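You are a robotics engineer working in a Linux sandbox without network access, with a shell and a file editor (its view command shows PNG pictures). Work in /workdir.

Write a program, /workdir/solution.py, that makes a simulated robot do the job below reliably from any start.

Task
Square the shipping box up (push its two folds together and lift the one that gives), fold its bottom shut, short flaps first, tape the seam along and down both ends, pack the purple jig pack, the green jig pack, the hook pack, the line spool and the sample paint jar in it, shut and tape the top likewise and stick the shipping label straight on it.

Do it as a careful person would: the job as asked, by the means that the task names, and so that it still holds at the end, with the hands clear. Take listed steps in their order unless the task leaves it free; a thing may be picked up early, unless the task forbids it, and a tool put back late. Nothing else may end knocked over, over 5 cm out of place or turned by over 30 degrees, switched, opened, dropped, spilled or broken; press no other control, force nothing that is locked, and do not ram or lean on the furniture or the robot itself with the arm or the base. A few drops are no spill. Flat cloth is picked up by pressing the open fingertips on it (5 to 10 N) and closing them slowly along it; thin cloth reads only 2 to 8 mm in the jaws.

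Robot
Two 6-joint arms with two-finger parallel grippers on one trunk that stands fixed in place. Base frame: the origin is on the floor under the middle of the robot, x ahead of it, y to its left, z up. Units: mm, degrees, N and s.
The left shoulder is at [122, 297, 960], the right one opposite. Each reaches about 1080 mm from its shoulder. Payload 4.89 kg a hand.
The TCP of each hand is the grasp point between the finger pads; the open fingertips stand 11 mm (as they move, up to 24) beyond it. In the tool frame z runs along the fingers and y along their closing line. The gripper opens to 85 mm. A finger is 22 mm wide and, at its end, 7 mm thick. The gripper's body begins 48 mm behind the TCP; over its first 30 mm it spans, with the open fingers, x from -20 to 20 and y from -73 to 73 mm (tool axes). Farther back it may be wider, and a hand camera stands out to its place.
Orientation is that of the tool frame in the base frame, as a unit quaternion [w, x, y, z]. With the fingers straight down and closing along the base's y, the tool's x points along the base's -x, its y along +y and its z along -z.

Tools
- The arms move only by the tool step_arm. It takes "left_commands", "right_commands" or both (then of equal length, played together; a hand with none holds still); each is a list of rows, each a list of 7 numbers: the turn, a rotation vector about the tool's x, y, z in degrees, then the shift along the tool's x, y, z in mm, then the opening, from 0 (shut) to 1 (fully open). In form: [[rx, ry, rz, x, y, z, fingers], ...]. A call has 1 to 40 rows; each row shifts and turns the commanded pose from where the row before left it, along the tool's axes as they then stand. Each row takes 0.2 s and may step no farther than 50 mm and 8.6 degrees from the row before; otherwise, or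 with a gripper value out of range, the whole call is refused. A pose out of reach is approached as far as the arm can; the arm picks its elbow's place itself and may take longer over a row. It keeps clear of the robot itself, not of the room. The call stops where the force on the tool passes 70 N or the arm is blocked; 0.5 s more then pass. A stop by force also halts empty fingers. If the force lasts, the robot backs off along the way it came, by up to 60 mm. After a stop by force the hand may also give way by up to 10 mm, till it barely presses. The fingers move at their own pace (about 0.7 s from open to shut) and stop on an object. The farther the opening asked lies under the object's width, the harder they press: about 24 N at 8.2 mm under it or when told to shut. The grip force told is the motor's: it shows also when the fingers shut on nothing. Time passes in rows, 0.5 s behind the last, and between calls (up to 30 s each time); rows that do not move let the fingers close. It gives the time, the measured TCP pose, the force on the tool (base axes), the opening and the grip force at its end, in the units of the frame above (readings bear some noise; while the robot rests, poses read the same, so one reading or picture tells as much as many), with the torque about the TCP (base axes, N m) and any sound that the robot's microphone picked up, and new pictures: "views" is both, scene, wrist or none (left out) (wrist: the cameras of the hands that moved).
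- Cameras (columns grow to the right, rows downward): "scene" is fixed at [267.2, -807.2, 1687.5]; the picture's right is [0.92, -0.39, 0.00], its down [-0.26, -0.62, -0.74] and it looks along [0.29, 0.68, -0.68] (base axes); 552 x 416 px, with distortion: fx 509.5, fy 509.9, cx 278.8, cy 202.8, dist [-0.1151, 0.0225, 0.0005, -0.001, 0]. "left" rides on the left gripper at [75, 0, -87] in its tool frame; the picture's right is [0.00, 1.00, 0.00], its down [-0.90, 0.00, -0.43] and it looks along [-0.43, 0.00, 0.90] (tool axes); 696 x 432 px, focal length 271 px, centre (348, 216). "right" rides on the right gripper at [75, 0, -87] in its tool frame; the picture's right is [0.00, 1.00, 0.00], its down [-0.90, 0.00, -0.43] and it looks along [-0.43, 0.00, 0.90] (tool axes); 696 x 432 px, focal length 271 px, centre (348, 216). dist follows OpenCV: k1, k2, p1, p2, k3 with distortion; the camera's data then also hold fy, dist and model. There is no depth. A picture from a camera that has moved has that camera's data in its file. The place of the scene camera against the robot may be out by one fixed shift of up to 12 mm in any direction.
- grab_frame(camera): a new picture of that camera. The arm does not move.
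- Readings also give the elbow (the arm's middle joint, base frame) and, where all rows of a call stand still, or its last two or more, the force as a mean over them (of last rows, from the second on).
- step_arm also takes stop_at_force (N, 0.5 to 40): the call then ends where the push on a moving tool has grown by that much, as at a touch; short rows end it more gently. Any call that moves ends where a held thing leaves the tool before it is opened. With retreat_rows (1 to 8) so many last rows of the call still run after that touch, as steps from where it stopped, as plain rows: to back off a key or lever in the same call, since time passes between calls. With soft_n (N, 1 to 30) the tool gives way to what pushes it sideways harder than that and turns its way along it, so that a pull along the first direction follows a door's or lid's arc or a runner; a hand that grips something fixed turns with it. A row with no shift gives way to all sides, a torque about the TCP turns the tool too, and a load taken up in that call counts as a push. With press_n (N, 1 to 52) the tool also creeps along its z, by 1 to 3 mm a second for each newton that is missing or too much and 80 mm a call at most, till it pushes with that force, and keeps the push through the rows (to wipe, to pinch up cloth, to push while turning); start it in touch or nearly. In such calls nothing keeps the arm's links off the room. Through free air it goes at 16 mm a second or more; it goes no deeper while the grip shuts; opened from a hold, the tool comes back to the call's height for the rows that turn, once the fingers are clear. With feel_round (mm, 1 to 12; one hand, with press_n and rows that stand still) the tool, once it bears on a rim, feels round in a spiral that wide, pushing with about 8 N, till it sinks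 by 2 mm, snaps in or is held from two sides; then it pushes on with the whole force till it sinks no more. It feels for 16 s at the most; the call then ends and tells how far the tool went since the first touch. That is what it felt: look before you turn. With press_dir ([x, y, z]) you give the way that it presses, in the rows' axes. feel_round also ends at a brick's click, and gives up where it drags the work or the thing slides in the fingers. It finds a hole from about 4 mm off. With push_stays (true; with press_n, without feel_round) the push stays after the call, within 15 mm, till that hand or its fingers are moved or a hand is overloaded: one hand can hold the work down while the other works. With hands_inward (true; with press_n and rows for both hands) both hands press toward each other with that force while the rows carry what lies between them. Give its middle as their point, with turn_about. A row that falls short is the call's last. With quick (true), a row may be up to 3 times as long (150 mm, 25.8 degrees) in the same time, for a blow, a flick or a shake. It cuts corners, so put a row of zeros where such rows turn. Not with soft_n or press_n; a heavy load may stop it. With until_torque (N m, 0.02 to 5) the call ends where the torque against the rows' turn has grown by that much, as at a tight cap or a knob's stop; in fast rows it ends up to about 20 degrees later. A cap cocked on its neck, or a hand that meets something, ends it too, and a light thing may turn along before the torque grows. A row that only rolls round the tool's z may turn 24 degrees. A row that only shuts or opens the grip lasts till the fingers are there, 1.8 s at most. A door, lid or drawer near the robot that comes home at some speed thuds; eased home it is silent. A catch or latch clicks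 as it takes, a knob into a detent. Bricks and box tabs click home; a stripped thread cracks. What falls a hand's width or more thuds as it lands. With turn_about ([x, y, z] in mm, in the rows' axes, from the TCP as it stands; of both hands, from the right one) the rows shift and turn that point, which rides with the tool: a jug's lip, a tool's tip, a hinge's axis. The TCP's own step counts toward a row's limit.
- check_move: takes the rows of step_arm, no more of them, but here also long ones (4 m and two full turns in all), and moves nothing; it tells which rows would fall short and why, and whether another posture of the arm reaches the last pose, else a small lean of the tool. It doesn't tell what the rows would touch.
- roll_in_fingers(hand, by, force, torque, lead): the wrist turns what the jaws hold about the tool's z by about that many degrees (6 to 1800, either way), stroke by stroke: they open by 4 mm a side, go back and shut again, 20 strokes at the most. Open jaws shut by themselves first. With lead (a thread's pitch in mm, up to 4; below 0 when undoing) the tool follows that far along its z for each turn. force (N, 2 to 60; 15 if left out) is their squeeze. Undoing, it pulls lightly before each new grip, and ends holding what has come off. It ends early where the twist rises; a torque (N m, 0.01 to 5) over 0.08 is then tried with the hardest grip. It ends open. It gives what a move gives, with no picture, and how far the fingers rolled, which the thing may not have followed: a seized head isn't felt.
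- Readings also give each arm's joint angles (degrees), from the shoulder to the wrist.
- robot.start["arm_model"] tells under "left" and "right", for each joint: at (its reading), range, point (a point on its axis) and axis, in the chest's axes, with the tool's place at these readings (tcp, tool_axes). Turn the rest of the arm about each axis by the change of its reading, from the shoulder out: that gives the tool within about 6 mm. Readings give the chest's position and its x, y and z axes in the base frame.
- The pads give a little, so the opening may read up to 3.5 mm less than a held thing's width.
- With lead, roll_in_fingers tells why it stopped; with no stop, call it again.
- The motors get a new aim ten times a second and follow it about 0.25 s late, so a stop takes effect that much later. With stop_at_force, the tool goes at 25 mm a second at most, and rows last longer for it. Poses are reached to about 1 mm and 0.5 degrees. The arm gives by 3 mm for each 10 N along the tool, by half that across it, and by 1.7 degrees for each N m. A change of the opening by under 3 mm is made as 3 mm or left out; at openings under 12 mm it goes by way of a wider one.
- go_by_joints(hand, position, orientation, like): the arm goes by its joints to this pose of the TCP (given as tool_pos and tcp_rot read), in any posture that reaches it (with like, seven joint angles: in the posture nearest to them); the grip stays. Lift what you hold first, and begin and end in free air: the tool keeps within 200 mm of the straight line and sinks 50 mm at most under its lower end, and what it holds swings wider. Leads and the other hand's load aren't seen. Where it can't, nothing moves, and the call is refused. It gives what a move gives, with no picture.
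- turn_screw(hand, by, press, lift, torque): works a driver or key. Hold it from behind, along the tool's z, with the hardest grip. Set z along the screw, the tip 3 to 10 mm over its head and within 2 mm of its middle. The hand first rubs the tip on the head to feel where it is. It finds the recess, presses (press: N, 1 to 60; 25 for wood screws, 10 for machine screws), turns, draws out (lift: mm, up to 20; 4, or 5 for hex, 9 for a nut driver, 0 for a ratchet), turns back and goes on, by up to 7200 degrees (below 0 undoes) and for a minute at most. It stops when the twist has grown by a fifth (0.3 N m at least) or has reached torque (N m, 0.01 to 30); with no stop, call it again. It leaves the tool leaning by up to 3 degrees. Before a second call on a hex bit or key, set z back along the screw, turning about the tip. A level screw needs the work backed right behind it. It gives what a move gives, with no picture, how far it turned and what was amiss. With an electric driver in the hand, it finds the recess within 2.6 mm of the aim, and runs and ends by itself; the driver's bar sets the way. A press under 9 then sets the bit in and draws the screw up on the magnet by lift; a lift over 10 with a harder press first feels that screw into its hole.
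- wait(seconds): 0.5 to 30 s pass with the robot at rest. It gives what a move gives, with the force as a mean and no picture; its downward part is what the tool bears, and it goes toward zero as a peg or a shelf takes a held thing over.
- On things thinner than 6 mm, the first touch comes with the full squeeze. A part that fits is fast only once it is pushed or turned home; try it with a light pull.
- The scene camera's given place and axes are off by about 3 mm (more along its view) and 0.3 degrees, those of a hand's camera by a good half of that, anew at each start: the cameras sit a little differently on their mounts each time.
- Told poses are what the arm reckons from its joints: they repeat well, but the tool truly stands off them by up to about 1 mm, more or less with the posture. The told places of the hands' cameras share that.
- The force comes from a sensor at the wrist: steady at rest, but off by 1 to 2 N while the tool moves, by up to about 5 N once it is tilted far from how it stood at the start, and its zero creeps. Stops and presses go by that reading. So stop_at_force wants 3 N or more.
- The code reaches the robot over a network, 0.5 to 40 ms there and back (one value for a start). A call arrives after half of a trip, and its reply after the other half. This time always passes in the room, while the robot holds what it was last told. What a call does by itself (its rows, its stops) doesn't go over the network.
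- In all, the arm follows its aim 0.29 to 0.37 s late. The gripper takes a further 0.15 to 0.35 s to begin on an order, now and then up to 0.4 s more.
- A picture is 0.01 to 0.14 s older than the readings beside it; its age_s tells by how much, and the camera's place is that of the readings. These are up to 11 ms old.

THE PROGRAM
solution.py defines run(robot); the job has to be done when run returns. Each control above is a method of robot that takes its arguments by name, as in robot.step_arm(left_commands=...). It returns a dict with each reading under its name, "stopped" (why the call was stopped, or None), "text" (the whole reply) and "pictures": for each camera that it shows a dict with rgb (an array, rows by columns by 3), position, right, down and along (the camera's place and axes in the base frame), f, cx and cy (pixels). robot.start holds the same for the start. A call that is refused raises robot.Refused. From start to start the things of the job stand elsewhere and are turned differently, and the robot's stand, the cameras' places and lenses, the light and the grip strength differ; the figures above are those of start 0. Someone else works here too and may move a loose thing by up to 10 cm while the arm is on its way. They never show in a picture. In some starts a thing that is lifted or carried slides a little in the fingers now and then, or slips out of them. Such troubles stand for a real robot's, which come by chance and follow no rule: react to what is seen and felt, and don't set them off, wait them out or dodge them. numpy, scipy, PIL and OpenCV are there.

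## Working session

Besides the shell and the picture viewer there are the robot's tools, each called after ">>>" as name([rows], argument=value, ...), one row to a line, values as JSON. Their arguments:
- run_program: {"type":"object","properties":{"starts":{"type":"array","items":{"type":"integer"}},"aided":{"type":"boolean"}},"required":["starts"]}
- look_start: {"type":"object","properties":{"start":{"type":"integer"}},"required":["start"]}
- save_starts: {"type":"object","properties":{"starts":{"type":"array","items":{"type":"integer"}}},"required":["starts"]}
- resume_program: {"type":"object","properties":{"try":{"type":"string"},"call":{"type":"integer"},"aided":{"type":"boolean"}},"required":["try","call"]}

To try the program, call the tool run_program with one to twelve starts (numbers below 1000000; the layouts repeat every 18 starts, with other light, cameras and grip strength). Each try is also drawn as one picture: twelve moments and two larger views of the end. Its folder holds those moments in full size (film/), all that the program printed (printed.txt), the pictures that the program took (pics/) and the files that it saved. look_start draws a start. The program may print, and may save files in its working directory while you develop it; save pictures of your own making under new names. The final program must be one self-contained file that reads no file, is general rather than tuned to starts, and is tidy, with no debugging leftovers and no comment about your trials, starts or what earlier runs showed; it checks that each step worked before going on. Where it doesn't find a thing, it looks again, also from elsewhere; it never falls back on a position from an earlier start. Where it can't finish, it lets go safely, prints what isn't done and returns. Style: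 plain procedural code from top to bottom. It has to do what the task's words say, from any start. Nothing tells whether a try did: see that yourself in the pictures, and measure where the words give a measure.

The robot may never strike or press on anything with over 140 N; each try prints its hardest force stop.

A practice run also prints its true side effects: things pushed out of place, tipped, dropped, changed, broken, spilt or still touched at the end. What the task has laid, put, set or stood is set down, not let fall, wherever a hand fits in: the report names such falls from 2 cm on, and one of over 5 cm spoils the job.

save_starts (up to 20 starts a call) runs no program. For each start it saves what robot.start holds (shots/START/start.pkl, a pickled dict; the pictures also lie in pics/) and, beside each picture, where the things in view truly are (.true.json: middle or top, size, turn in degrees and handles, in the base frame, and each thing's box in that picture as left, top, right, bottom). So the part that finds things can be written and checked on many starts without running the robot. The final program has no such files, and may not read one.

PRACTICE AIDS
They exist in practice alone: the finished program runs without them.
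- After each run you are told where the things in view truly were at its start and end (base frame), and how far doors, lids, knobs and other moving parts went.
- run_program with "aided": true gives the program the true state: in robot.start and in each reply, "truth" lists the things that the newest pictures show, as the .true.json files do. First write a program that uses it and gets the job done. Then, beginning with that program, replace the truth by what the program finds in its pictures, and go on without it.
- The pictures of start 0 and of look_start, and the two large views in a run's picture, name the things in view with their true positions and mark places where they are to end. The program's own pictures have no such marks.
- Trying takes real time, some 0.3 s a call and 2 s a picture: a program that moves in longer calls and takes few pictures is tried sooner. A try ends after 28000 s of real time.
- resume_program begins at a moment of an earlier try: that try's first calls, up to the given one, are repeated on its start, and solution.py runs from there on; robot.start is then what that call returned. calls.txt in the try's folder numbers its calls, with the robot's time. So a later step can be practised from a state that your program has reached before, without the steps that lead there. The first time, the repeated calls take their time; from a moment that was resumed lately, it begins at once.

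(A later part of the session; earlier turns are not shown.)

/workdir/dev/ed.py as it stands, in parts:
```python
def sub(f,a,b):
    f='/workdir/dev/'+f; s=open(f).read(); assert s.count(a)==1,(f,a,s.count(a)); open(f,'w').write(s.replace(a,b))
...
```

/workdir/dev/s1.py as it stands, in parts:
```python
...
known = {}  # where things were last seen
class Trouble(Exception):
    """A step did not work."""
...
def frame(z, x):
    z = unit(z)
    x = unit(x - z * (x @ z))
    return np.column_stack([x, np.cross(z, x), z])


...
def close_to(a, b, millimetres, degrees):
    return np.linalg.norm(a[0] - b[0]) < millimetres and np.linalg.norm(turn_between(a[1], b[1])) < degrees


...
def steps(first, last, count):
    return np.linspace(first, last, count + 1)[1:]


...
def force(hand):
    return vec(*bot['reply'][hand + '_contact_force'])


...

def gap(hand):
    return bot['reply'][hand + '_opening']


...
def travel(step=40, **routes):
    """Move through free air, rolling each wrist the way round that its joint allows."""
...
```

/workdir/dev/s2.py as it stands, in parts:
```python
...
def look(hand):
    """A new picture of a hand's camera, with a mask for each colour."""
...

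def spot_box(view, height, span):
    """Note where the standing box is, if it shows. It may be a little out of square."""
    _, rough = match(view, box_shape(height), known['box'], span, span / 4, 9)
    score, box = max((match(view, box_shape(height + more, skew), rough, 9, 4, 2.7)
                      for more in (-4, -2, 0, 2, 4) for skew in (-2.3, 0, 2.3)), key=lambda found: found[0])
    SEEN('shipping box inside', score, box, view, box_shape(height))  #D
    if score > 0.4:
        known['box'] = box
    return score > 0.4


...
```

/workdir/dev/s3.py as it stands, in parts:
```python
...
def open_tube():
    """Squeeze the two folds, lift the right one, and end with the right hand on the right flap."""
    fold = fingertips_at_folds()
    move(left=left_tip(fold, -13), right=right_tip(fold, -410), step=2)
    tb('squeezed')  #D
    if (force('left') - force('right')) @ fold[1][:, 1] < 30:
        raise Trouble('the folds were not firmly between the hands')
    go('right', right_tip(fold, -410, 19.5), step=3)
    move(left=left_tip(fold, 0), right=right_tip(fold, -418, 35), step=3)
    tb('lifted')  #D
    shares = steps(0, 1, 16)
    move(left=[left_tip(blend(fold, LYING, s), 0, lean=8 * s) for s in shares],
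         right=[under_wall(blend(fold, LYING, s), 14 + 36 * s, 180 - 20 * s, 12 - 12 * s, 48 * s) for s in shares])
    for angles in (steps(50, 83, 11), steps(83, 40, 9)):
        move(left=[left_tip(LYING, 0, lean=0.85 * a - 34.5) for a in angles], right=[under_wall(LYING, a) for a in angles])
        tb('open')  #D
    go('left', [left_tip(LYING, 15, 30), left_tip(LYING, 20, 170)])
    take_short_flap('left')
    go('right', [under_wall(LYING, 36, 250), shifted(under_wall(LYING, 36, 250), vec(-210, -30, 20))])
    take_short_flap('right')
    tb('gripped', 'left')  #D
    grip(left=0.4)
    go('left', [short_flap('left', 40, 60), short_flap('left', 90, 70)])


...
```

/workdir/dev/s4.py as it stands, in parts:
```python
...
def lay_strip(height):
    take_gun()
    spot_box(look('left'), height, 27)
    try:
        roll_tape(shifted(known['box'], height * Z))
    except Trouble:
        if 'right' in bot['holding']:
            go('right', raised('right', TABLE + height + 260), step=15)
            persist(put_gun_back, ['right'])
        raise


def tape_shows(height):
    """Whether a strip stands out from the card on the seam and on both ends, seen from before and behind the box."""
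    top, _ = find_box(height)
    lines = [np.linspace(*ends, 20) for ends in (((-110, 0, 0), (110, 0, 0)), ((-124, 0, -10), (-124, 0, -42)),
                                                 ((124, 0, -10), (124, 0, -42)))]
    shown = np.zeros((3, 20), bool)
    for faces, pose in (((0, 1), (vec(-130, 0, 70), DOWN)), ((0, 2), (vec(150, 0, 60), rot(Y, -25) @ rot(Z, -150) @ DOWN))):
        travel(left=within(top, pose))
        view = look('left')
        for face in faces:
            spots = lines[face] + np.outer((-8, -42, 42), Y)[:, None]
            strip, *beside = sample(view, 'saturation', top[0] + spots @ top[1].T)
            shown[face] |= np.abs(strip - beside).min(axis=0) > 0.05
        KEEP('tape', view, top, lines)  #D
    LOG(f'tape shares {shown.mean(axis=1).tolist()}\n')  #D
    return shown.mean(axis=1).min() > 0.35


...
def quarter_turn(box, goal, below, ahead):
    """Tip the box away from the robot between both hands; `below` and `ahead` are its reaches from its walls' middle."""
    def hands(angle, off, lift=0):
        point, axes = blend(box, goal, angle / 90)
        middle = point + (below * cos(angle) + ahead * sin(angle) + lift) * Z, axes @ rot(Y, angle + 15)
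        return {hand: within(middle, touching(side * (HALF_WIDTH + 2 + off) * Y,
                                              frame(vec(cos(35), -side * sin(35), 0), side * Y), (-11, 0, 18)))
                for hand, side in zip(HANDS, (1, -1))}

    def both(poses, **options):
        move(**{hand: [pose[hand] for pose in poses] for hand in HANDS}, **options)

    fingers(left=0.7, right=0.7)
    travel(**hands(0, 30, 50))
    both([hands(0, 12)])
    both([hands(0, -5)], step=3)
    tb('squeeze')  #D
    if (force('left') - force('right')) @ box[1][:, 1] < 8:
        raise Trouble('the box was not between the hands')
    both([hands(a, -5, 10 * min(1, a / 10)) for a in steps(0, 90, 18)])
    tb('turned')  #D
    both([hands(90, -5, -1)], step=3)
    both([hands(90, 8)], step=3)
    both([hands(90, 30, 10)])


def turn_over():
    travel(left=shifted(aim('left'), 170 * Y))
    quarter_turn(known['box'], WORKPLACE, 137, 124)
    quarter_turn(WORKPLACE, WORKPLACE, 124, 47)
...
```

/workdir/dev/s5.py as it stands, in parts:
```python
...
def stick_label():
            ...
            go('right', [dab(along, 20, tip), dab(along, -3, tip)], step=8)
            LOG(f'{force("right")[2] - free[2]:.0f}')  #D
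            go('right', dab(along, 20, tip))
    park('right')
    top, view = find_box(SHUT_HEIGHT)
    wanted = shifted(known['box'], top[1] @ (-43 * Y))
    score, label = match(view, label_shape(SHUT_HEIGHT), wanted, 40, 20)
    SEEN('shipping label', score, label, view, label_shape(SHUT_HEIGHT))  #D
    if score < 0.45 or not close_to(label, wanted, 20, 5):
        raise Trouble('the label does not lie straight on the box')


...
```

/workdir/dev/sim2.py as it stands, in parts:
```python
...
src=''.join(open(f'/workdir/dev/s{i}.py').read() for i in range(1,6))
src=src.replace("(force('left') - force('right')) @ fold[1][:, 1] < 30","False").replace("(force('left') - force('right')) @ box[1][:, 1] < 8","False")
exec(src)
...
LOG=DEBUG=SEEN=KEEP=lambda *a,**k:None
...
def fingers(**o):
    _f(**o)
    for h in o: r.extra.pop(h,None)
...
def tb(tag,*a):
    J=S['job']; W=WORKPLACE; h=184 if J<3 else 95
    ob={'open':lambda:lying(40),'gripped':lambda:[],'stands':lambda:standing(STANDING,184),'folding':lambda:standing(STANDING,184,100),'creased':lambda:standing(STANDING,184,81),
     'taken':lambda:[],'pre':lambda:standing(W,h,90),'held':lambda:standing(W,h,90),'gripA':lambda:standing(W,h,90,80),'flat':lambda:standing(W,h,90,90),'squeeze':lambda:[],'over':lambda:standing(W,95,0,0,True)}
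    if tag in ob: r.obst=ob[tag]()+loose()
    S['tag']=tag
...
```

```bash
cd /workdir; mkdir -p dev/bak; cp dev/s[1-5].py dev/bak/
cat > dev/rep.sh <<'E'
#!/bin/bash
# short report of dev logs
for d in "$@"; do echo "#### $d"; grep -h "  !\|Trying\|Stopped\|tape shares\|level\|^hub\|rips\|white\|^slide\|touch\|^squeeze\|^laid" $d/log.txt | grep -v "left the tool" | sed 's/ t=[0-9]*//; s/^[-0-9.@ ]*rips/rips/; s/(.*) level/L/; s/ jig pack\| pack\| paint jar//; s/ n[0-9]* gap.*//' | cut -c1-110 | tr '\n' '|'; echo; tail -2 $d/log.txt | head -1; done
E
chmod +x dev/rep.sh; dev/rep.sh runs/064*; head -12 runs/064_start9/log.txt | cut -c1-150
```

```text
#### runs/064_start11
squeezed l[-1,30,6]o0 r[-1,-30,3]o0 |hub taken 285,126|hub far 285,127|rips 1 [ 4. -0. -1.]|rips 2 [ 7.  0. -1.]|rips 2 [ 1. -0.  9.]|rips 7 [3. 1. 7.]|rips 3 [-6.  1. -2.]|hub back 294,121|tape shares [0.75, 1.0, 1.0]|squeeze l[4,13,-1]o60 r[3,-11,-2]o60 |squeeze l[4,15,-2]o60 r[4,-12,0]o60 |slide [ 63. -29.  45.]|first 37 purple L 37 [ 0. -1.  1.] gap 49.1|first 37 green L 37 [0. 1. 1.] gap 49.1|first 60 hook L 60 [ 1. -0.  2.] gap 41.6|first 60 line spool L 60 [ 0. -0.  2.] gap 52.8|first 62 sample L 62 [0. 0. 0.] gap 48.0|hub taken 287,125|Trying again, as the tape gun slipped out of the right hand.|hub taken 284,125|hub far 284,125|rips 3 [ 5. -1. -0.]|rips 2 [ 2. -0.  9.]|rips 6 [2. 0. 7.]|rips 3 [-6.  0.  0.]|hub back 292,122|tape shares [0.8, 1.0, 0.95]|white 0.00|laid ([736.0, 82.0, 847.0], -102.0, 0) 0.4|
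[ping label 0.73 [734.  84.] -12 err [1. 1.] -0.4]
#### runs/064_start14
squeezed l[0,35,1]o0 r[0,-35,2]o0 |hub taken 283,122|hub far 284,120|rips 1 [ 5. -0. -1.]|rips 2 [ 7.  0. -1.]|rips 2 [ 1.  1. 10.]|rips 7 [1. 1. 8.]|rips 2 [-7.  1.  2.]|hub back 283,119|tape shares [0.9, 1.0, 1.0]|squeeze l[0,9,-2]o59 r[-2,-6,2]o60 |squeeze l[1,11,-1]o60 r[0,-8,5]o60 |slide [ 66. -21.  45.]|first 35 purple L 35 [-0.  0.  0.] gap 49.6|first 35 green L 35 [ 0.  0. -1.] gap 49.6|first 60 hook L 60 [0. 0. 1.] gap 41.7|first 58 line spool L 58 [-1.  0.  2.] gap 53.2|first 62 sample L 62 [0. 1. 0.] gap 47.9|hub taken 282,127|hub far 282,125|rips 3 [ 7.  0. -1.]|rips 2 [ 1. -0.  8.]|rips 6 [1. 1. 8.]|rips 3 [-7.  1.  1.]|hub back 283,126|tape shares [0.8, 1.0, 0.9]|white 0.00|laid ([738.0, 81.0, 847.0], -102.0, 2) 0.3|
[ping label 0.69 [734.  81.] -13 err [-1. -0.] -0.6]
#### runs/064_start3
squeezed l[-3,30,4]o0 r[1,-30,4]o0 |hub taken 281,132|hub far 283,131|rips 1 [ 5.  1. -0.]|rips 2 [ 6. -1.  0.]|rips 2 [ 1. -1. 10.]|rips 7 [1. 1. 7.]|rips 2 [-6.  1.  1.]|hub back 284,128|tape shares [0.85, 1.0, 0.9]|squeeze l[3,14,-2]o60 r[0,-9,-2]o60 |squeeze l[3,16,-2]o60 r[0,-11,1]o60 |first 36 purple L 36 [ 0. -0.  0.] gap 49.7|first 37 green L 37 [0. 0. 1.] gap 49.7|first 59 hook L 59 [ 0. -0.  1.] gap 41.6|first 70 line spool L 70 [-0. -1.  1.] gap 53.6|first 62 sample L 62 [ 1. -2.  1.] gap 48.1|hub taken 279,127|hub far 284,125|rips 3 [ 5. -1. -1.]|rips 2 [ 1.  0. 10.]|rips 6 [2. 0. 6.]|rips 4 [-7.  0.  0.]|hub back 286,122|tape shares [0.9, 1.0, 0.5]|white 0.00|laid ([741.0, 80.0, 846.0], -101.0, 0) 0.4|
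[ping label 0.46 [735.  77.] -12 err [-2. -3.] -1.0]
#### runs/064_start9
Trying again, as a fingertip came down on something.|squeezed l[-4,31,4]o0 r[0,-30,3]o0 |hub taken 287,130|hub far 288,128|rips 1 [ 4. -0. -0.]|rips 2 [ 6. -1. -1.]|rips 2 [ 0. -0. 10.]|rips 7 [-1. -1.  7.]|rips 2 [-9. -2.  1.]|hub back 290,126|tape shares [0.9, 1.0, 1.0]|squeeze l[5,12,1]o60 r[-6,-12,1]o60 |squeeze l[3,13,0]o60 r[-5,-12,3]o61 |first 36 purple L 36 [-0.  0.  1.] gap 49.7|first 36 green L 36 [ 0. -0.  0.] gap 49.7|first 59 hook L 59 [-0.  0.  1.] gap 41.5|first 58 line spool L 58 [0. 0. 1.] gap 53.3|first 62 sample L 62 [-0.  0.  1.] gap 47.5|hub taken 289,127|hub far 289,125|rips 3 [ 5.  1. -2.]|rips 2 [ 1.  2. 12.]|rips 6 [0. 0. 6.]|rips 3 [-9. -0.  0.]|hub back 291,124|tape shares [0.9, 1.0, 0.85]|white 0.00|laid ([736.0, 81.0, 847.0], -102.0, 1) 0.5|
[ping label 0.58 [732.  79.] -13 err [-1. -3.] -0.9]
== 0 t=0.0 
[ipping box 0.58 [773. 338.] -0]
Trying again, as a fingertip came down on something.
[ipping box 0.55 [772. 337.] -0]
slid t=30 l[-1,3,5]o0 r[0,0,-1]o0 
seated t=32 l[0,-1,2]o0 r[0,0,0]o0 
squeezed t=35 l[-4,31,4]o0 r[0,-30,3]o0 
lifted t=38 l[-1,3,4]o0 r[0,-5,-1]o0 
open t=45 l[0,2,0]o0 r[-2,1,0]o0 
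open t=48 l[-1,2,4]o0 r[-1,3,-1]o0 
gripped t=66 l[1,0,1]o4 r[-5,-3,0]o4 fw[767, 165, 742] th:40 in[728, 165, 834]y-90
both t=95 l[2,-1,0]o4 r[-5,-1,2]o4 
```

View /workdir/runs/064_start9/film.png

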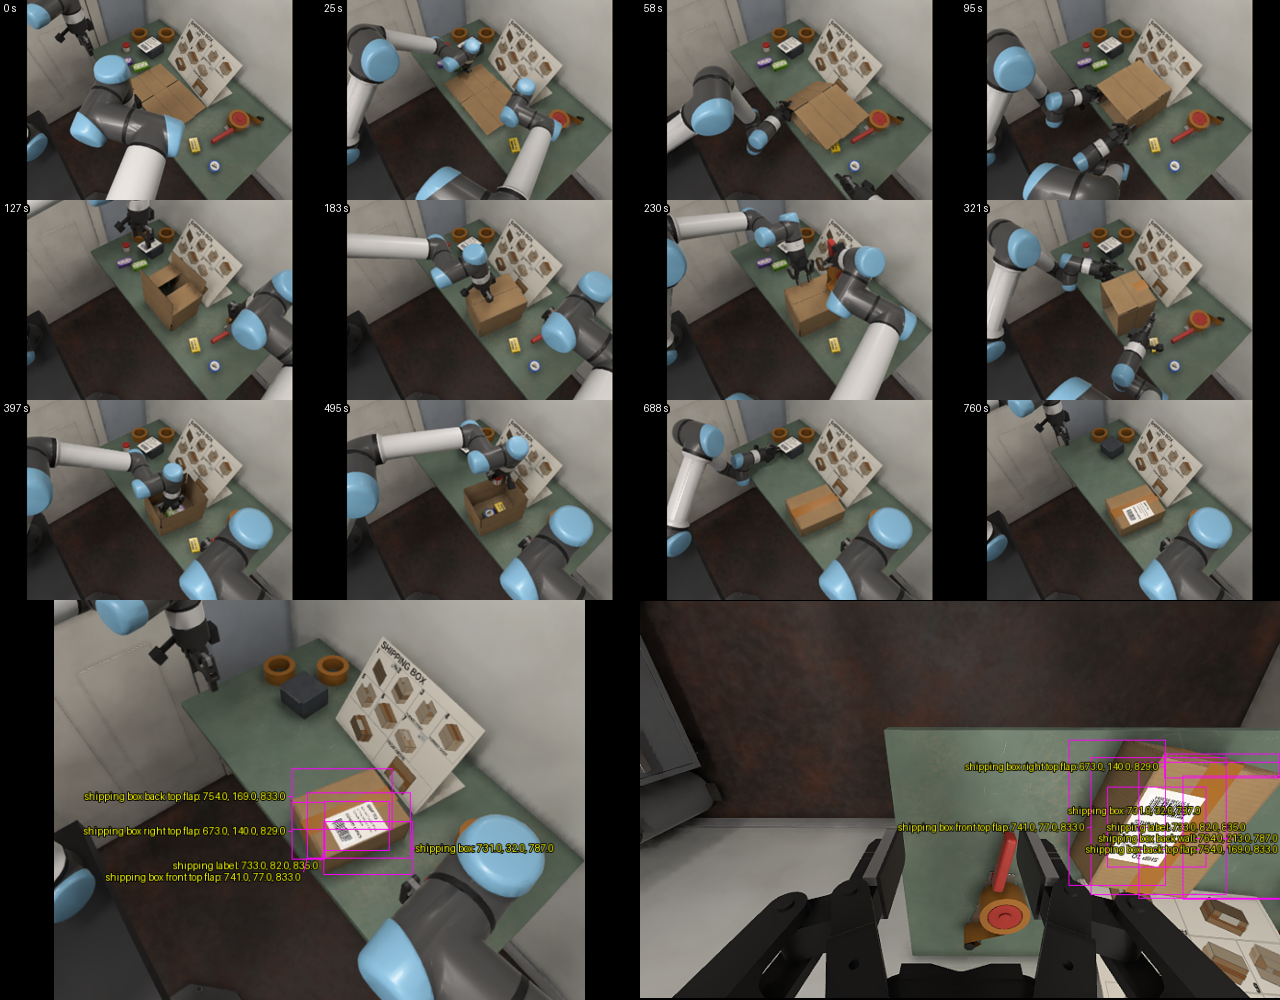

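```bash
cd /workdir; cat dev/mont.py; python - <<'E'
import cv2,glob,numpy as np
rows=[]
for d in sorted(glob.glob('runs/064*')):
    fs=sorted(glob.glob(d+'/seen_*_tape.jpg')); r=[]
    for i,f in enumerate(fs):
        im=cv2.imread(f); c=im[165:255,290:410] if i%2==0 else im[240:330,250:370]
        r.append(cv2.resize(c,None,fx=2.6,fy=2.6,interpolation=cv2.INTER_CUBIC))
    rows.append(np.hstack(r))
cv2.imwrite('/tmp/m.png',np.vstack(rows))
E
```

```text
import sys,numpy as np
from PIL import Image, ImageDraw
# usage: mont.py out cols scale files...   (file may have :x0,y0,x1,y1 crop; suffix :r rotates 180)
out=sys.argv[1];cols=int(sys.argv[2]);sc=float(sys.argv[3]);ims=[]
for f in sys.argv[4:]:
    import glob; parts=f.split(":"); 
    if not glob.glob(parts[0]): print("missing",f); continue
    parts[0]=sorted(glob.glob(parts[0]))[-1]; im=Image.open(parts[0]).convert('RGB')
    for p in parts[1:]:
        if p=='r': im=im.rotate(180)
        else: im=im.crop(tuple(int(v) for v in p.split(',')))
    im=im.resize((int(im.width*sc),int(im.height*sc)),Image.LANCZOS)
    ImageDraw.Draw(im).text((3,3),parts[0].split('/')[-1],fill=(255,255,0))
    ims.append(im)
W=max(i.width for i in ims);H=max(i.height for i in ims);rows=(len(ims)+cols-1)//cols
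o=Image.new('RGB',(W*cols,H*rows))
for k,i in enumerate(ims): o.paste(i,(k%cols*W,k//cols*H))
o.save(out)
```

View /tmp/m.png

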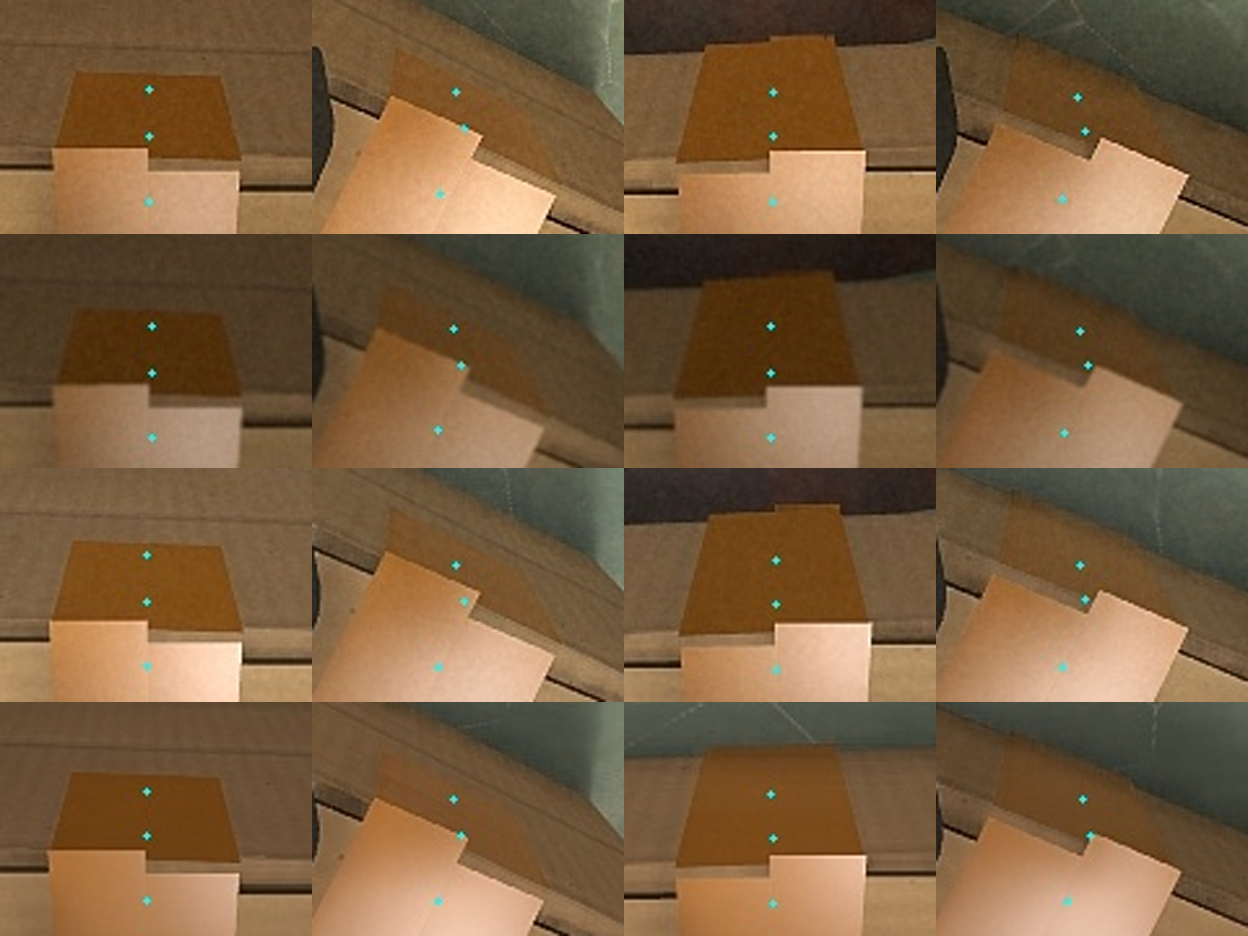

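```bash
cd /workdir; sed -n '/== 6/,/== 7/p' runs/064_start11/log.txt | cut -c1-140 | head -14; grep " 5[89][0-9]\." runs/064_start11/calls.txt | tr '\n' ';'; ls runs/064_start11/seen*pegun* | tr '\n' ' '; python dev/mont.py /tmp/m.png 3 0.6 $(ls runs/064_start11/seen*pegun* | tail -5) $(ls runs/064_start3/seen*label* | tail -1)
```

```text
== 6 t=570.2 
[d tape gun 0.69 [ 947. -242.] -8]
[d tape gun 0.55 [ 946. -243.] -7]
hub taken 287,125 n17039 gap 23.7
  !591.0 stopped in row 4 (right hand): the held thing left the tool
Trying again, as the tape gun slipped out of the right hand.
[d tape gun 0.69 [ 947. -243.] -6]
[d tape gun 0.54 [ 946. -244.] -6 err [-3. -1.] 1.3]
hub taken 284,125 n17445 gap 23.7
[box inside 0.36 [748. 124.] -13 err [-1.  1.] -0.7]
hub far 284,125 n17454 gap 23.7
3.3@0.0 7.4@6.0 rips 3 [ 5. -1. -0.]
11.0@0.0 9.1@-1.5 rips 2 [ 2. -0.  9.]
21.5@0.0 brace t=644 l[-4,0,23]o46 r[3,1,4]o24 
270 583.3 s step_arm;271 583.3 s grab_frame;272 585.1 s step_arm;273 587.6 s step_arm;274 589.1 s step_arm;275 589.1 s grab_frame;276 591.0 s step_arm;277 592.2 s step_arm;278 593.7 s step_arm;runs/064_start11/seen_04_pegun.jpg runs/064_start11/seen_05_pegun.jpg runs/064_start11/seen_07_pegun.jpg runs/064_start11/seen_26_pegun.jpg runs/064_start11/seen_27_pegun.jpg runs/064_start11/seen_28_pegun.jpg runs/064_start11/seen_29_pegun.jpg runs/064_start11/seen_31_pegun.jpg 
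```

```bash
cd /workdir; python - <<'E'
exec(open('dev/ed.py').read())
sub('s4.py',"min(axis=0) > 0.05","min(axis=0) > 0.035")
sub('s2.py',"def spot_box(view, height, span):","def spot_box(view, height, span, least=0.4):")
sub('s2.py',"""    if score > 0.4:
        known['box'] = box
    return score > 0.4""","""    if score > least:
        known['box'] = box
    return score > least""")
sub('s4.py',"spot_box(look('left'), height, 27)","spot_box(look('left'), height, 27, 0.28)  # from so close, only a part of it shows")
sub('s5.py',"if score < 0.45 or not close_to(label, wanted, 20, 5):","if score < 0.3 or not close_to(label, wanted, 20, 5):")
sub('s4.py',"""    fingers(left=0.7, right=0.7)
    travel(**hands(0, 30, 50))
    both([hands(0, 12)])
    both([hands(0, -5)], step=3)
    tb('squeeze')  #D
    if (force('left') - force('right')) @ box[1][:, 1] < 8:
        raise Trouble('the box was not between the hands')
    both([hands(a, -5, 10 * min(1, a / 10)) for a in steps(0, 90, 18)])
    tb('turned')  #D
    both([hands(90, -5, -1)], step=3)
    both([hands(90, 8)], step=3)
""","""    fingers(left=0.7, right=0.7)
    travel(**hands(0, 30, 50))
    both([hands(0, 12)])
    free = squeeze(box)
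    both([hands(0, -5)], step=3)
    tb('squeeze')  #D
    if squeeze(box) - free < 4:
        raise Trouble('the box was not between the hands')
    both([hands(a, -5, 10 * min(1, a / 10)) for a in steps(0, 90, 18)])
    both([hands(90, -5, -1)], step=3)
    held = squeeze(goal)
    both([hands(90, 8)], step=3)
    LOG(f'squeeze held {held - squeeze(goal):.1f}\\n')  #D
    if held - squeeze(goal) < 3:
        raise Trouble('the box slipped from between the hands')
""")
sub('s3.py',"if (force('left') - force('right')) @ fold[1][:, 1] < 30:","if squeeze(fold) < 15:")
sub('s1.py',"""def gap(hand):""","""def squeeze(thing):
    \"\"\"The force with which the two hands press together, along the y of a thing's frame.\"\"\"
    return (force('left') - force('right')) @ thing[1][:, 1] / 2


def gap(hand):""")
s=open('dev/sim2.py').read().split('\n')
s=[l if not l.startswith('src=src.replace') else "src=src.replace('squeeze(fold) < 15','False').replace('squeeze(box) - free < 4','False').replace('held - squeeze(goal) < 3','False')" for l in s]
open('dev/sim2.py','w').write('\n'.join(s))
E
sed -i 's/\\|^squeeze\\|^laid/\\|^squeeze held\\|^squeezed/; s/\\|^hub//' dev/rep.sh
python dev/sim2.py 11 2>&1 | cut -c1-170 | grep -A1 "The\|Stop\|Error"; dev/mk4.sh
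```

```text
The box is packed, taped and labelled.
11 [0, 81, 143, 233, 269, 434, 474, 564] 643 264
1264 solution.py
```

>>> run_program(starts=[199,200,204,205,208,214], aided=true)

```text
start 199: the program ran to its end; ended at 748 s after 350 calls; force stops 0; side effects: none; picture: runs/065_start199/film.png
truly, at the start (base frame, mm): jig pack middle [730.0, 520.0, 754.0], turned -19.0 degrees; shipping box inside top [784.0, 290.0, 833.0], turned -90.0 degrees; jig pack middle [847.0, 668.0, 754.0], turned -112.0 degrees; hook pack middle [715.0, -82.0, 752.0], turned -61.0 degrees; line spool middle [676.0, -223.0, 752.0], turned 5.0 degrees; sample paint jar middle [751.0, 643.0, 767.0], turned 153.0 degrees; shipping label middle [907.0, 498.0, 815.0], turned -87.0 degrees; shipping box right bottom flap middle [737.0, 80.0, 745.0], turned to -0.0 degrees (shut 90.0, open 0.0); shipping box back bottom flap middle [733.0, 110.0, 752.0], turned to 0.0 degrees (shut 90.0, open 0.0); shipping box back wall middle [824.0, 110.0, 752.0], turned to 178.0 degrees (shut 90.0, open 0.0); shipping box left bottom flap middle [737.0, 320.0, 749.0], turned to 0.0 degrees (shut 90.0, open 0.0)
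truly, at the end (base frame, mm): shipping box middle [731.0, 30.0, 787.0], turned 169.0 degrees; hook pack middle [717.0, -82.0, 752.0], turned -60.0 degrees; shipping label middle [735.0, 80.0, 835.0], turned -101.0 degrees; shipping box front top flap middle [741.0, 75.0, 833.0], turned to 90.1 degrees (shut 90.0, open 0.0); shipping box back wall middle [762.0, 212.0, 787.0], turned to 92.1 degrees (shut 90.0, open 0.0); shipping box right top flap middle [672.0, 137.0, 829.0], turned to 89.9 degrees (shut 90.0, open 0.0); shipping box back top flap middle [753.0, 167.0, 833.0], turned to 90.1 degrees (shut 90.0, open 0.0); label feeder middle [925.0, 499.0, 777.0], turned -87.0 degrees
truly, parts that move: shipping box right bottom flap turns from 90 (shut) to 0 (open) degrees: -0 at the start, -0.2 to 134 on the way, 89.7 at the end; shipping box back bottom flap turns from 90 (shut) to 0 (open) degrees: 0 at the start, 0 to 90.3 on the way, 90 at the end; shipping box back wall turns from 90 (shut) to 0 (open) degrees: 178 at the start, 47.2 to 178 on the way, 92.1 at the end; shipping box left bottom flap turns from 90 (shut) to 0 (open) degrees: 0 at the start, -0.8 to 134.3 on the way, 89.7 at the end; shipping box left wall turns from 90 (shut) to 0 (open) degrees: 2 at the start, 2 to 132.8 on the way, 87.9 at the end; shipping box front bottom flap turns from 90 (shut) to 0 (open) degrees: 0 at the start, -1.4 to 90.3 on the way, 90 at the end; shipping box left top flap turns from 90 (shut) to 0 (open) degrees: 0 at the start, 0 to 90 on the way, 89.9 at the end; shipping box front top flap turns from 90 (shut) to 0 (open) degrees: 0 at the start, -0.9 to 90.3 on the way, 90.1 at the end
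420s Trying again, as the hook pack slipped out of the right hand.
748s The box is packed, taped and labelled.

start 200: the program ran to its end; ended at 755 s after 351 calls; force stops 0; side effects: none; picture: runs/065_start200/film.png
truly, at the start (base frame, mm): jig pack middle [678.0, 467.0, 754.0], turned 28.0 degrees; shipping box inside top [734.0, 240.0, 833.0], turned -90.0 degrees; jig pack middle [813.0, 642.0, 754.0], turned 81.0 degrees; hook pack middle [719.0, -104.0, 752.0], turned 116.0 degrees; line spool middle [735.0, -250.0, 752.0], turned -3.0 degrees; sample paint jar middle [702.0, 561.0, 767.0], turned -33.0 degrees; shipping label middle [830.0, 459.0, 815.0], turned -102.0 degrees; shipping box left bottom flap middle [687.0, 270.0, 749.0], turned to 0.0 degrees (shut 90.0, open 0.0); shipping box front bottom flap middle [683.0, 240.0, 742.0], turned to 0.0 degrees (shut 90.0, open 0.0); shipping box left wall middle [774.0, 270.0, 749.0], turned to 2.0 degrees (shut 90.0, open 0.0); shipping box back bottom flap middle [683.0, 60.0, 752.0], turned to 0.0 degrees (shut 90.0, open 0.0); label feeder middle [848.0, 455.0, 777.0], turned -102.0 degrees
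truly, at the end (base frame, mm): shipping box middle [734.0, 32.0, 787.0], turned 169.0 degrees; shipping label middle [738.0, 82.0, 835.0], turned -101.0 degrees; label feeder middle [848.0, 455.0, 777.0], turned -102.0 degrees; shipping box front top flap middle [743.0, 77.0, 833.0], turned to 90.1 degrees (shut 90.0, open 0.0); shipping box back wall middle [763.0, 214.0, 787.0], turned to 92.1 degrees (shut 90.0, open 0.0); shipping box back top flap middle [754.0, 169.0, 833.0], turned to 90.1 degrees (shut 90.0, open 0.0); shipping box right top flap middle [674.0, 139.0, 829.0], turned to 89.9 degrees (shut 90.0, open 0.0)
truly, parts that move: shipping box left bottom flap turns from 90 (shut) to 0 (open) degrees: 0 at the start, -0.1 to 136.6 on the way, 89.7 at the end; shipping box front bottom flap turns from 90 (shut) to 0 (open) degrees: 0 at the start, -1.5 to 90.3 on the way, 90 at the end; shipping box left wall turns from 90 (shut) to 0 (open) degrees: 2 at the start, 2 to 132.7 on the way, 87.9 at the end; shipping box back bottom flap turns from 90 (shut) to 0 (open) degrees: 0 at the start, -0.3 to 90.3 on the way, 90 at the end; shipping box left top flap turns from 90 (shut) to 0 (open) degrees: 0 at the start, 0 to 90 on the way, 89.9 at the end; shipping box front top flap turns from 90 (shut) to 0 (open) degrees: 0 at the start, 0 to 90.3 on the way, 90.1 at the end; shipping box back wall turns from 90 (shut) to 0 (open) degrees: 178 at the start, 47.3 to 178 on the way, 92.1 at the end; shipping box back top flap turns from 90 (shut) to 0 (open) degrees: 0 at the start, -0.9 to 90.3 on the way, 90.1 at the end
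755s The box is packed, taped and labelled.

start 204: the program ran to its end; ended at 776 s after 351 calls; force stops 0; side effects: none; picture: runs/065_start204/film.png
truly, at the start (base frame, mm): shipping box middle [774.0, 290.0, 742.0], turned -90.0 degrees; jig pack middle [761.0, 519.0, 754.0], turned 166.0 degrees; shipping box inside top [734.0, 290.0, 833.0], turned -90.0 degrees; jig pack middle [736.0, 642.0, 754.0], turned 42.0 degrees; hook pack middle [687.0, -49.0, 752.0], turned 62.0 degrees; line spool middle [697.0, -269.0, 752.0], turned -88.0 degrees; sample paint jar middle [641.0, 705.0, 767.0], turned 82.0 degrees; shipping label middle [922.0, 509.0, 815.0], turned -93.0 degrees; shipping box back bottom flap middle [683.0, 110.0, 752.0], turned to 0.0 degrees (shut 90.0, open 0.0); shipping box right bottom flap middle [687.0, 80.0, 745.0], turned to -0.0 degrees (shut 90.0, open 0.0); shipping box back wall middle [774.0, 110.0, 752.0], turned to 178.0 degrees (shut 90.0, open 0.0); shipping box right wall middle [774.0, 80.0, 745.0], turned to 2.0 degrees (shut 90.0, open 0.0); shipping box front bottom flap middle [683.0, 290.0, 742.0], turned to 0.0 degrees (shut 90.0, open 0.0); shipping box left bottom flap middle [687.0, 320.0, 749.0], turned to 0.0 degrees (shut 90.0, open 0.0); shipping box right top flap middle [861.0, 80.0, 745.0], turned to -0.0 degrees (shut 90.0, open 0.0); shipping box back top flap middle [865.0, 110.0, 752.0], turned to 0.0 degrees (shut 90.0, open 0.0)
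truly, at the end (base frame, mm): shipping box middle [735.0, 32.0, 787.0], turned 169.0 degrees; shipping label middle [737.0, 82.0, 835.0], turned -101.0 degrees; shipping box front top flap middle [743.0, 76.0, 833.0], turned to 90.1 degrees (shut 90.0, open 0.0); shipping box back wall middle [763.0, 213.0, 787.0], turned to 92.1 degrees (shut 90.0, open 0.0); shipping box back top flap middle [755.0, 168.0, 833.0], turned to 90.1 degrees (shut 90.0, open 0.0); shipping box right top flap middle [675.0, 138.0, 829.0], turned to 89.9 degrees (shut 90.0, open 0.0)
truly, parts that move: shipping box back bottom flap turns from 90 (shut) to 0 (open) degrees: 0 at the start, -0.5 to 90.3 on the way, 90 at the end; shipping box right bottom flap turns from 90 (shut) to 0 (open) degrees: -0 at the start, -0.5 to 134.9 on the way, 89.7 at the end; shipping box back wall turns from 90 (shut) to 0 (open) degrees: 178 at the start, 46.6 to 178 on the way, 92.1 at the end; shipping box right wall turns from 90 (shut) to 0 (open) degrees: 2 at the start, 2 to 133.4 on the way, 87.9 at the end; shipping box front bottom flap turns from 90 (shut) to 0 (open) degrees: 0 at the start, -1.4 to 90.3 on the way, 90 at the end; shipping box left bottom flap turns from 90 (shut) to 0 (open) degrees: 0 at the start, -1.2 to 135.4 on the way, 89.7 at the end; shipping box right top flap turns from 90 (shut) to 0 (open) degrees: -0 at the start, -0 to 90 on the way, 89.9 at the end; shipping box back top flap turns from 90 (shut) to 0 (open) degrees: 0 at the start, -1.9 to 90.3 on the way, 90.1 at the end
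776s The box is packed, taped and labelled.

start 205: the program ran to its end; ended at 744 s after 352 calls; force stops 0; side effects: none; picture: runs/065_start205/film.png
truly, at the start (base frame, mm): shipping box middle [824.0, 240.0, 742.0], turned -90.0 degrees; jig pack middle [775.0, 557.0, 754.0], turned 19.0 degrees; shipping box inside top [784.0, 240.0, 833.0], turned -90.0 degrees; jig pack middle [775.0, 453.0, 754.0], turned -9.0 degrees; hook pack middle [734.0, -102.0, 752.0], turned -10.0 degrees; line spool middle [711.0, -179.0, 752.0], turned -164.0 degrees; sample paint jar middle [853.0, 691.0, 767.0], turned -116.0 degrees; shipping label middle [915.0, 456.0, 815.0], turned -91.0 degrees; shipping box back bottom flap middle [733.0, 60.0, 752.0], turned to 0.0 degrees (shut 90.0, open 0.0); shipping box back wall middle [824.0, 60.0, 752.0], turned to 178.0 degrees (shut 90.0, open 0.0)
truly, at the end (base frame, mm): shipping box middle [731.0, 31.0, 787.0], turned 168.0 degrees; shipping label middle [734.0, 81.0, 835.0], turned -102.0 degrees; shipping box front top flap middle [740.0, 76.0, 833.0], turned to 90.2 degrees (shut 90.0, open 0.0); shipping box back wall middle [763.0, 212.0, 787.0], turned to 92.0 degrees (shut 90.0, open 0.0); shipping box back top flap middle [753.0, 167.0, 833.0], turned to 90.2 degrees (shut 90.0, open 0.0); shipping box right top flap middle [672.0, 139.0, 829.0], turned to 89.9 degrees (shut 90.0, open 0.0)
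truly, parts that move: shipping box back bottom flap turns from 90 (shut) to 0 (open) degrees: 0 at the start, -0.2 to 90.3 on the way, 90 at the end; shipping box back wall turns from 90 (shut) to 0 (open) degrees: 178 at the start, 46.6 to 178 on the way, 92 at the end; shipping box left bottom flap turns from 90 (shut) to 0 (open) degrees: 0 at the start, -0.3 to 136.5 on the way, 89.7 at the end; shipping box left wall turns from 90 (shut) to 0 (open) degrees: 2 at the start, 2 to 133.4 on the way, 88 at the end; shipping box front bottom flap turns from 90 (shut) to 0 (open) degrees: 0 at the start, -1.4 to 90.3 on the way, 90 at the end; shipping box left top flap turns from 90 (shut) to 0 (open) degrees: 0 at the start, 0 to 90.7 on the way, 89.9 at the end; shipping box front top flap turns from 90 (shut) to 0 (open) degrees: 0 at the start, 0 to 90.3 on the way, 90.2 at the end; shipping box back top flap turns from 90 (shut) to 0 (open) degrees: 0 at the start, -0.9 to 90.3 on the way, 90.2 at the end
744s The box is packed, taped and labelled.

start 208: the program ran to its end; ended at 764 s after 356 calls; force stops 0; side effects: none; picture: runs/065_start208/film.png
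truly, at the start (base frame, mm): shipping box middle [824.0, 240.0, 742.0], turned -90.0 degrees; jig pack middle [703.0, 550.0, 754.0], turned 163.0 degrees; shipping box inside top [784.0, 240.0, 833.0], turned -90.0 degrees; jig pack middle [729.0, 415.0, 754.0], turned -174.0 degrees; hook pack middle [792.0, -103.0, 752.0], turned 177.0 degrees; line spool middle [708.0, -309.0, 752.0], turned 118.0 degrees; sample paint jar middle [802.0, 652.0, 767.0], turned -165.0 degrees; shipping label middle [843.0, 487.0, 815.0], turned -84.0 degrees; shipping box back bottom flap middle [733.0, 60.0, 752.0], turned to 0.0 degrees (shut 90.0, open 0.0); shipping box right bottom flap middle [737.0, 30.0, 745.0], turned to -0.0 degrees (shut 90.0, open 0.0); shipping box right wall middle [824.0, 30.0, 745.0], turned to 2.0 degrees (shut 90.0, open 0.0); shipping box back wall middle [824.0, 60.0, 752.0], turned to 178.0 degrees (shut 90.0, open 0.0); shipping box front bottom flap middle [733.0, 240.0, 742.0], turned to 0.0 degrees (shut 90.0, open 0.0); shipping box left bottom flap middle [737.0, 270.0, 749.0], turned to 0.0 degrees (shut 90.0, open 0.0); label feeder middle [861.0, 489.0, 777.0], turned -84.0 degrees
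truly, at the end (base frame, mm): shipping box middle [736.0, 33.0, 787.0], turned 169.0 degrees; shipping label middle [738.0, 83.0, 835.0], turned -101.0 degrees; label feeder middle [861.0, 489.0, 777.0], turned -84.0 degrees; shipping box front top flap middle [745.0, 78.0, 833.0], turned to 90.1 degrees (shut 90.0, open 0.0); shipping box back wall middle [765.0, 214.0, 787.0], turned to 92.1 degrees (shut 90.0, open 0.0); shipping box back top flap middle [756.0, 169.0, 833.0], turned to 90.1 degrees (shut 90.0, open 0.0); shipping box right top flap middle [676.0, 139.0, 829.0], turned to 89.9 degrees (shut 90.0, open 0.0)
truly, parts that move: shipping box back bottom flap turns from 90 (shut) to 0 (open) degrees: 0 at the start, -0.3 to 90.3 on the way, 90 at the end; shipping box right bottom flap turns from 90 (shut) to 0 (open) degrees: -0 at the start, -0.2 to 134.7 on the way, 89.7 at the end; shipping box right wall turns from 90 (shut) to 0 (open) degrees: 2 at the start, 2 to 133.4 on the way, 87.9 at the end; shipping box back wall turns from 90 (shut) to 0 (open) degrees: 178 at the start, 46.6 to 178 on the way, 92.1 at the end; shipping box front bottom flap turns from 90 (shut) to 0 (open) degrees: 0 at the start, -1.5 to 90.3 on the way, 90 at the end; shipping box left bottom flap turns from 90 (shut) to 0 (open) degrees: 0 at the start, -0.5 to 135 on the way, 89.7 at the end; shipping box left wall turns from 90 (shut) to 0 (open) degrees: 2 at the start, 2 to 133.4 on the way, 87.9 at the end; shipping box left top flap turns from 90 (shut) to 0 (open) degrees: 0 at the start, 0 to 90.1 on the way, 89.9 at the end
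764s The box is packed, taped and labelled.

start 214: the program ran to its end; ended at 779 s after 357 calls; force stops 0; side effects: none; picture: runs/065_start214/film.png
truly, at the start (base frame, mm): jig pack middle [724.0, 552.0, 754.0], turned -6.0 degrees; shipping box inside top [784.0, 240.0, 833.0], turned -90.0 degrees; jig pack middle [740.0, 448.0, 754.0], turned 151.0 degrees; hook pack middle [772.0, -95.0, 752.0], turned 149.0 degrees; line spool middle [724.0, -204.0, 752.0], turned -137.0 degrees; sample paint jar middle [848.0, 606.0, 767.0], turned -177.0 degrees; shipping label middle [883.0, 483.0, 815.0], turned -71.0 degrees; shipping box back bottom flap middle [733.0, 60.0, 752.0], turned to 0.0 degrees (shut 90.0, open 0.0); shipping box right bottom flap middle [737.0, 30.0, 745.0], turned to -0.0 degrees (shut 90.0, open 0.0); shipping box left bottom flap middle [737.0, 270.0, 749.0], turned to 0.0 degrees (shut 90.0, open 0.0); label feeder middle [900.0, 488.0, 777.0], turned -71.0 degrees; shipping box back wall middle [824.0, 60.0, 752.0], turned to 178.0 degrees (shut 90.0, open 0.0); shipping box right wall middle [824.0, 30.0, 745.0], turned to 2.0 degrees (shut 90.0, open 0.0); shipping box front bottom flap middle [733.0, 240.0, 742.0], turned to 0.0 degrees (shut 90.0, open 0.0); shipping box left wall middle [824.0, 270.0, 749.0], turned to 2.0 degrees (shut 90.0, open 0.0)
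truly, at the end (base frame, mm): shipping box middle [731.0, 29.0, 787.0], turned 169.0 degrees; shipping label middle [736.0, 79.0, 835.0], turned -101.0 degrees; shipping box front top flap middle [740.0, 74.0, 833.0], turned to 90.1 degrees (shut 90.0, open 0.0); label feeder middle [900.0, 488.0, 777.0], turned -71.0 degrees; shipping box back wall middle [761.0, 211.0, 787.0], turned to 92.1 degrees (shut 90.0, open 0.0); shipping box back top flap middle [752.0, 166.0, 833.0], turned to 90.1 degrees (shut 90.0, open 0.0); shipping box right top flap middle [672.0, 136.0, 829.0], turned to 89.9 degrees (shut 90.0, open 0.0)
truly, parts that move: shipping box back bottom flap turns from 90 (shut) to 0 (open) degrees: 0 at the start, -0.2 to 90.3 on the way, 90 at the end; shipping box right bottom flap turns from 90 (shut) to 0 (open) degrees: -0 at the start, -0.8 to 134.5 on the way, 89.7 at the end; shipping box left bottom flap turns from 90 (shut) to 0 (open) degrees: 0 at the start, -0.3 to 135.5 on the way, 89.7 at the end; shipping box back wall turns from 90 (shut) to 0 (open) degrees: 178 at the start, 46.9 to 178 on the way, 92.1 at the end; shipping box right wall turns from 90 (shut) to 0 (open) degrees: 2 at the start, 2 to 133.1 on the way, 87.9 at the end; shipping box front bottom flap turns from 90 (shut) to 0 (open) degrees: 0 at the start, -1.5 to 90.3 on the way, 90 at the end; shipping box left wall turns from 90 (shut) to 0 (open) degrees: 2 at the start, 2 to 133.1 on the way, 88 at the end; shipping box left top flap turns from 90 (shut) to 0 (open) degrees: 0 at the start, 0 to 90.7 on the way, 89.9 at the end
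779s The box is packed, taped and labelled.
```

```bash
cd /workdir; dev/rep.sh runs/065* | sed 's/|rips[^|]*//g; s/first [0-9]* //g; s/ \[[-0-9. ]*\] gap//g'; grep -B3 -A3 "slipped" runs/065_start199/log.txt | cut -c1-120; grep " 4[12][0-9]\.\| 43[0-3]\." runs/065_start199/calls.txt | tr '\n' ';'; ls runs/065_start199/pics | grep right.png | tr '\n' ' '
```

```text
#### runs/065_start199
squeezed l[-2,30,2]o0 r[2,-30,1]o0 |tape shares [0.9, 1.0, 1.0]|squeeze held 12.1|squeeze held 12.4|purple L 36 49.7|green L 35 49.7|Trying again, as the hook slipped out of the right hand.|line spool L 59 54.0|sample L 61 47.5|tape shares [0.95, 1.0, 0.8]|white 0.00|
[ping label 0.56 [734.  75.] -12 err [-1. -5.] -1.0]
#### runs/065_start200
squeezed l[-2,31,4]o0 r[1,-31,3]o0 |tape shares [0.9, 1.0, 1.0]|squeeze held 12.0|squeeze held 12.5|purple L 36 49.5|green L 35 49.5|hook L 59 41.6|line spool L 61 53.7|sample L 62 48.0|tape shares [0.85, 1.0, 0.85]|white 0.00|
[ping label 0.61 [737.  82.] -11 err [-1. -0.] 0.0]
#### runs/065_start204
squeezed l[-3,29,4]o0 r[2,-31,2]o0 |tape shares [1.0, 1.0, 1.0]|squeeze held 11.1|squeeze held 13.1|purple L 34 49.6|green L 39 49.6|hook L 60 41.6|line spool L 60 53.2|sample L 62 48.0|tape shares [0.95, 1.0, 1.0]|white 0.00|
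[ping label 0.55 [737.  80.] -12 err [-0. -2.] -0.6]
#### runs/065_start205
squeezed l[-2,30,3]o0 r[2,-28,0]o0 |tape shares [0.95, 1.0, 1.0]|squeeze held 11.7|squeeze held 13.3|purple L 36 49.3|green L 35 49.3|hook L 59 41.6|line spool L 58 53.5|sample L 62 47.9|tape shares [0.9, 1.0, 0.85]|white 0.00|
[ping label 0.48 [733.  79.] -13 err [-1. -2.] -0.7]
#### runs/065_start208
squeezed l[-3,30,3]o0 r[1,-28,0]o0 |tape shares [0.9, 1.0, 1.0]|squeeze held 12.9|squeeze held 14.7|purple L 36 49.7|green L 36 49.3|hook L 60 41.8|line spool L 60 52.9|sample L 62 47.5|tape shares [0.85, 1.0, 1.0]|white 0.00|
[ping label 0.64 [740.  83.] -11 err [ 2. -0.] -0.3]
#### runs/065_start214
squeezed l[-2,29,3]o0 r[2,-29,0]o0 |tape shares [0.85, 1.0, 1.0]|squeeze held 10.2|squeeze held 13.3|purple L 37 49.7|green L 34 49.7|hook L 59 41.6|line spool L 60 53.6|sample L 63 47.6|tape shares [0.85, 1.0, 1.0]|white 0.00|
[ping label 0.45 [735.  75.] -11 err [-1. -4.] -0.2]
0.84 0.54 0.40 [hook pack 0.84 [717. -82.] -61 err [2. 0.] 0.2]
0.71 0.36 0.35 [hook pack 0.71 [717. -83.] -60 err [ 2. -1.] 1.1]
  !419.9 stopped in row 5 (right hand): the held thing left the tool
Trying again, as the hook pack slipped out of the right hand.
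0.76 0.37 [line spool 0.76 [ 677. -223.] -13 err [ 1. -0.] -17.7]
0.81 0.33 [line spool 0.81 [ 676. -223.] -79 err [ 0. -0.] -84.2]
first 59 line spool (-33, -18) level 59 [0. 0. 2.] gap 54.0
189 412.2 s step_arm;190 412.2 s grab_frame;191 413.7 s step_arm;192 416.2 s step_arm;193 418.4 s step_arm;194 419.9 s step_arm;195 421.4 s step_arm;196 422.9 s step_arm;197 425.6 s step_arm;198 425.6 s grab_frame;199 426.7 s step_arm;200 431.8 s step_arm;201 431.8 s grab_frame;000_right.png 097_right.png 099_right.png 104_right.png 109_right.png 146_right.png 151_right.png 225_right.png 227_right.png 236_right.png 239_right.png 241_right.png 253_right.png 300_right.png 303_right.png 307_right.png 311_right.png 341_right.png 346_right.png 
```

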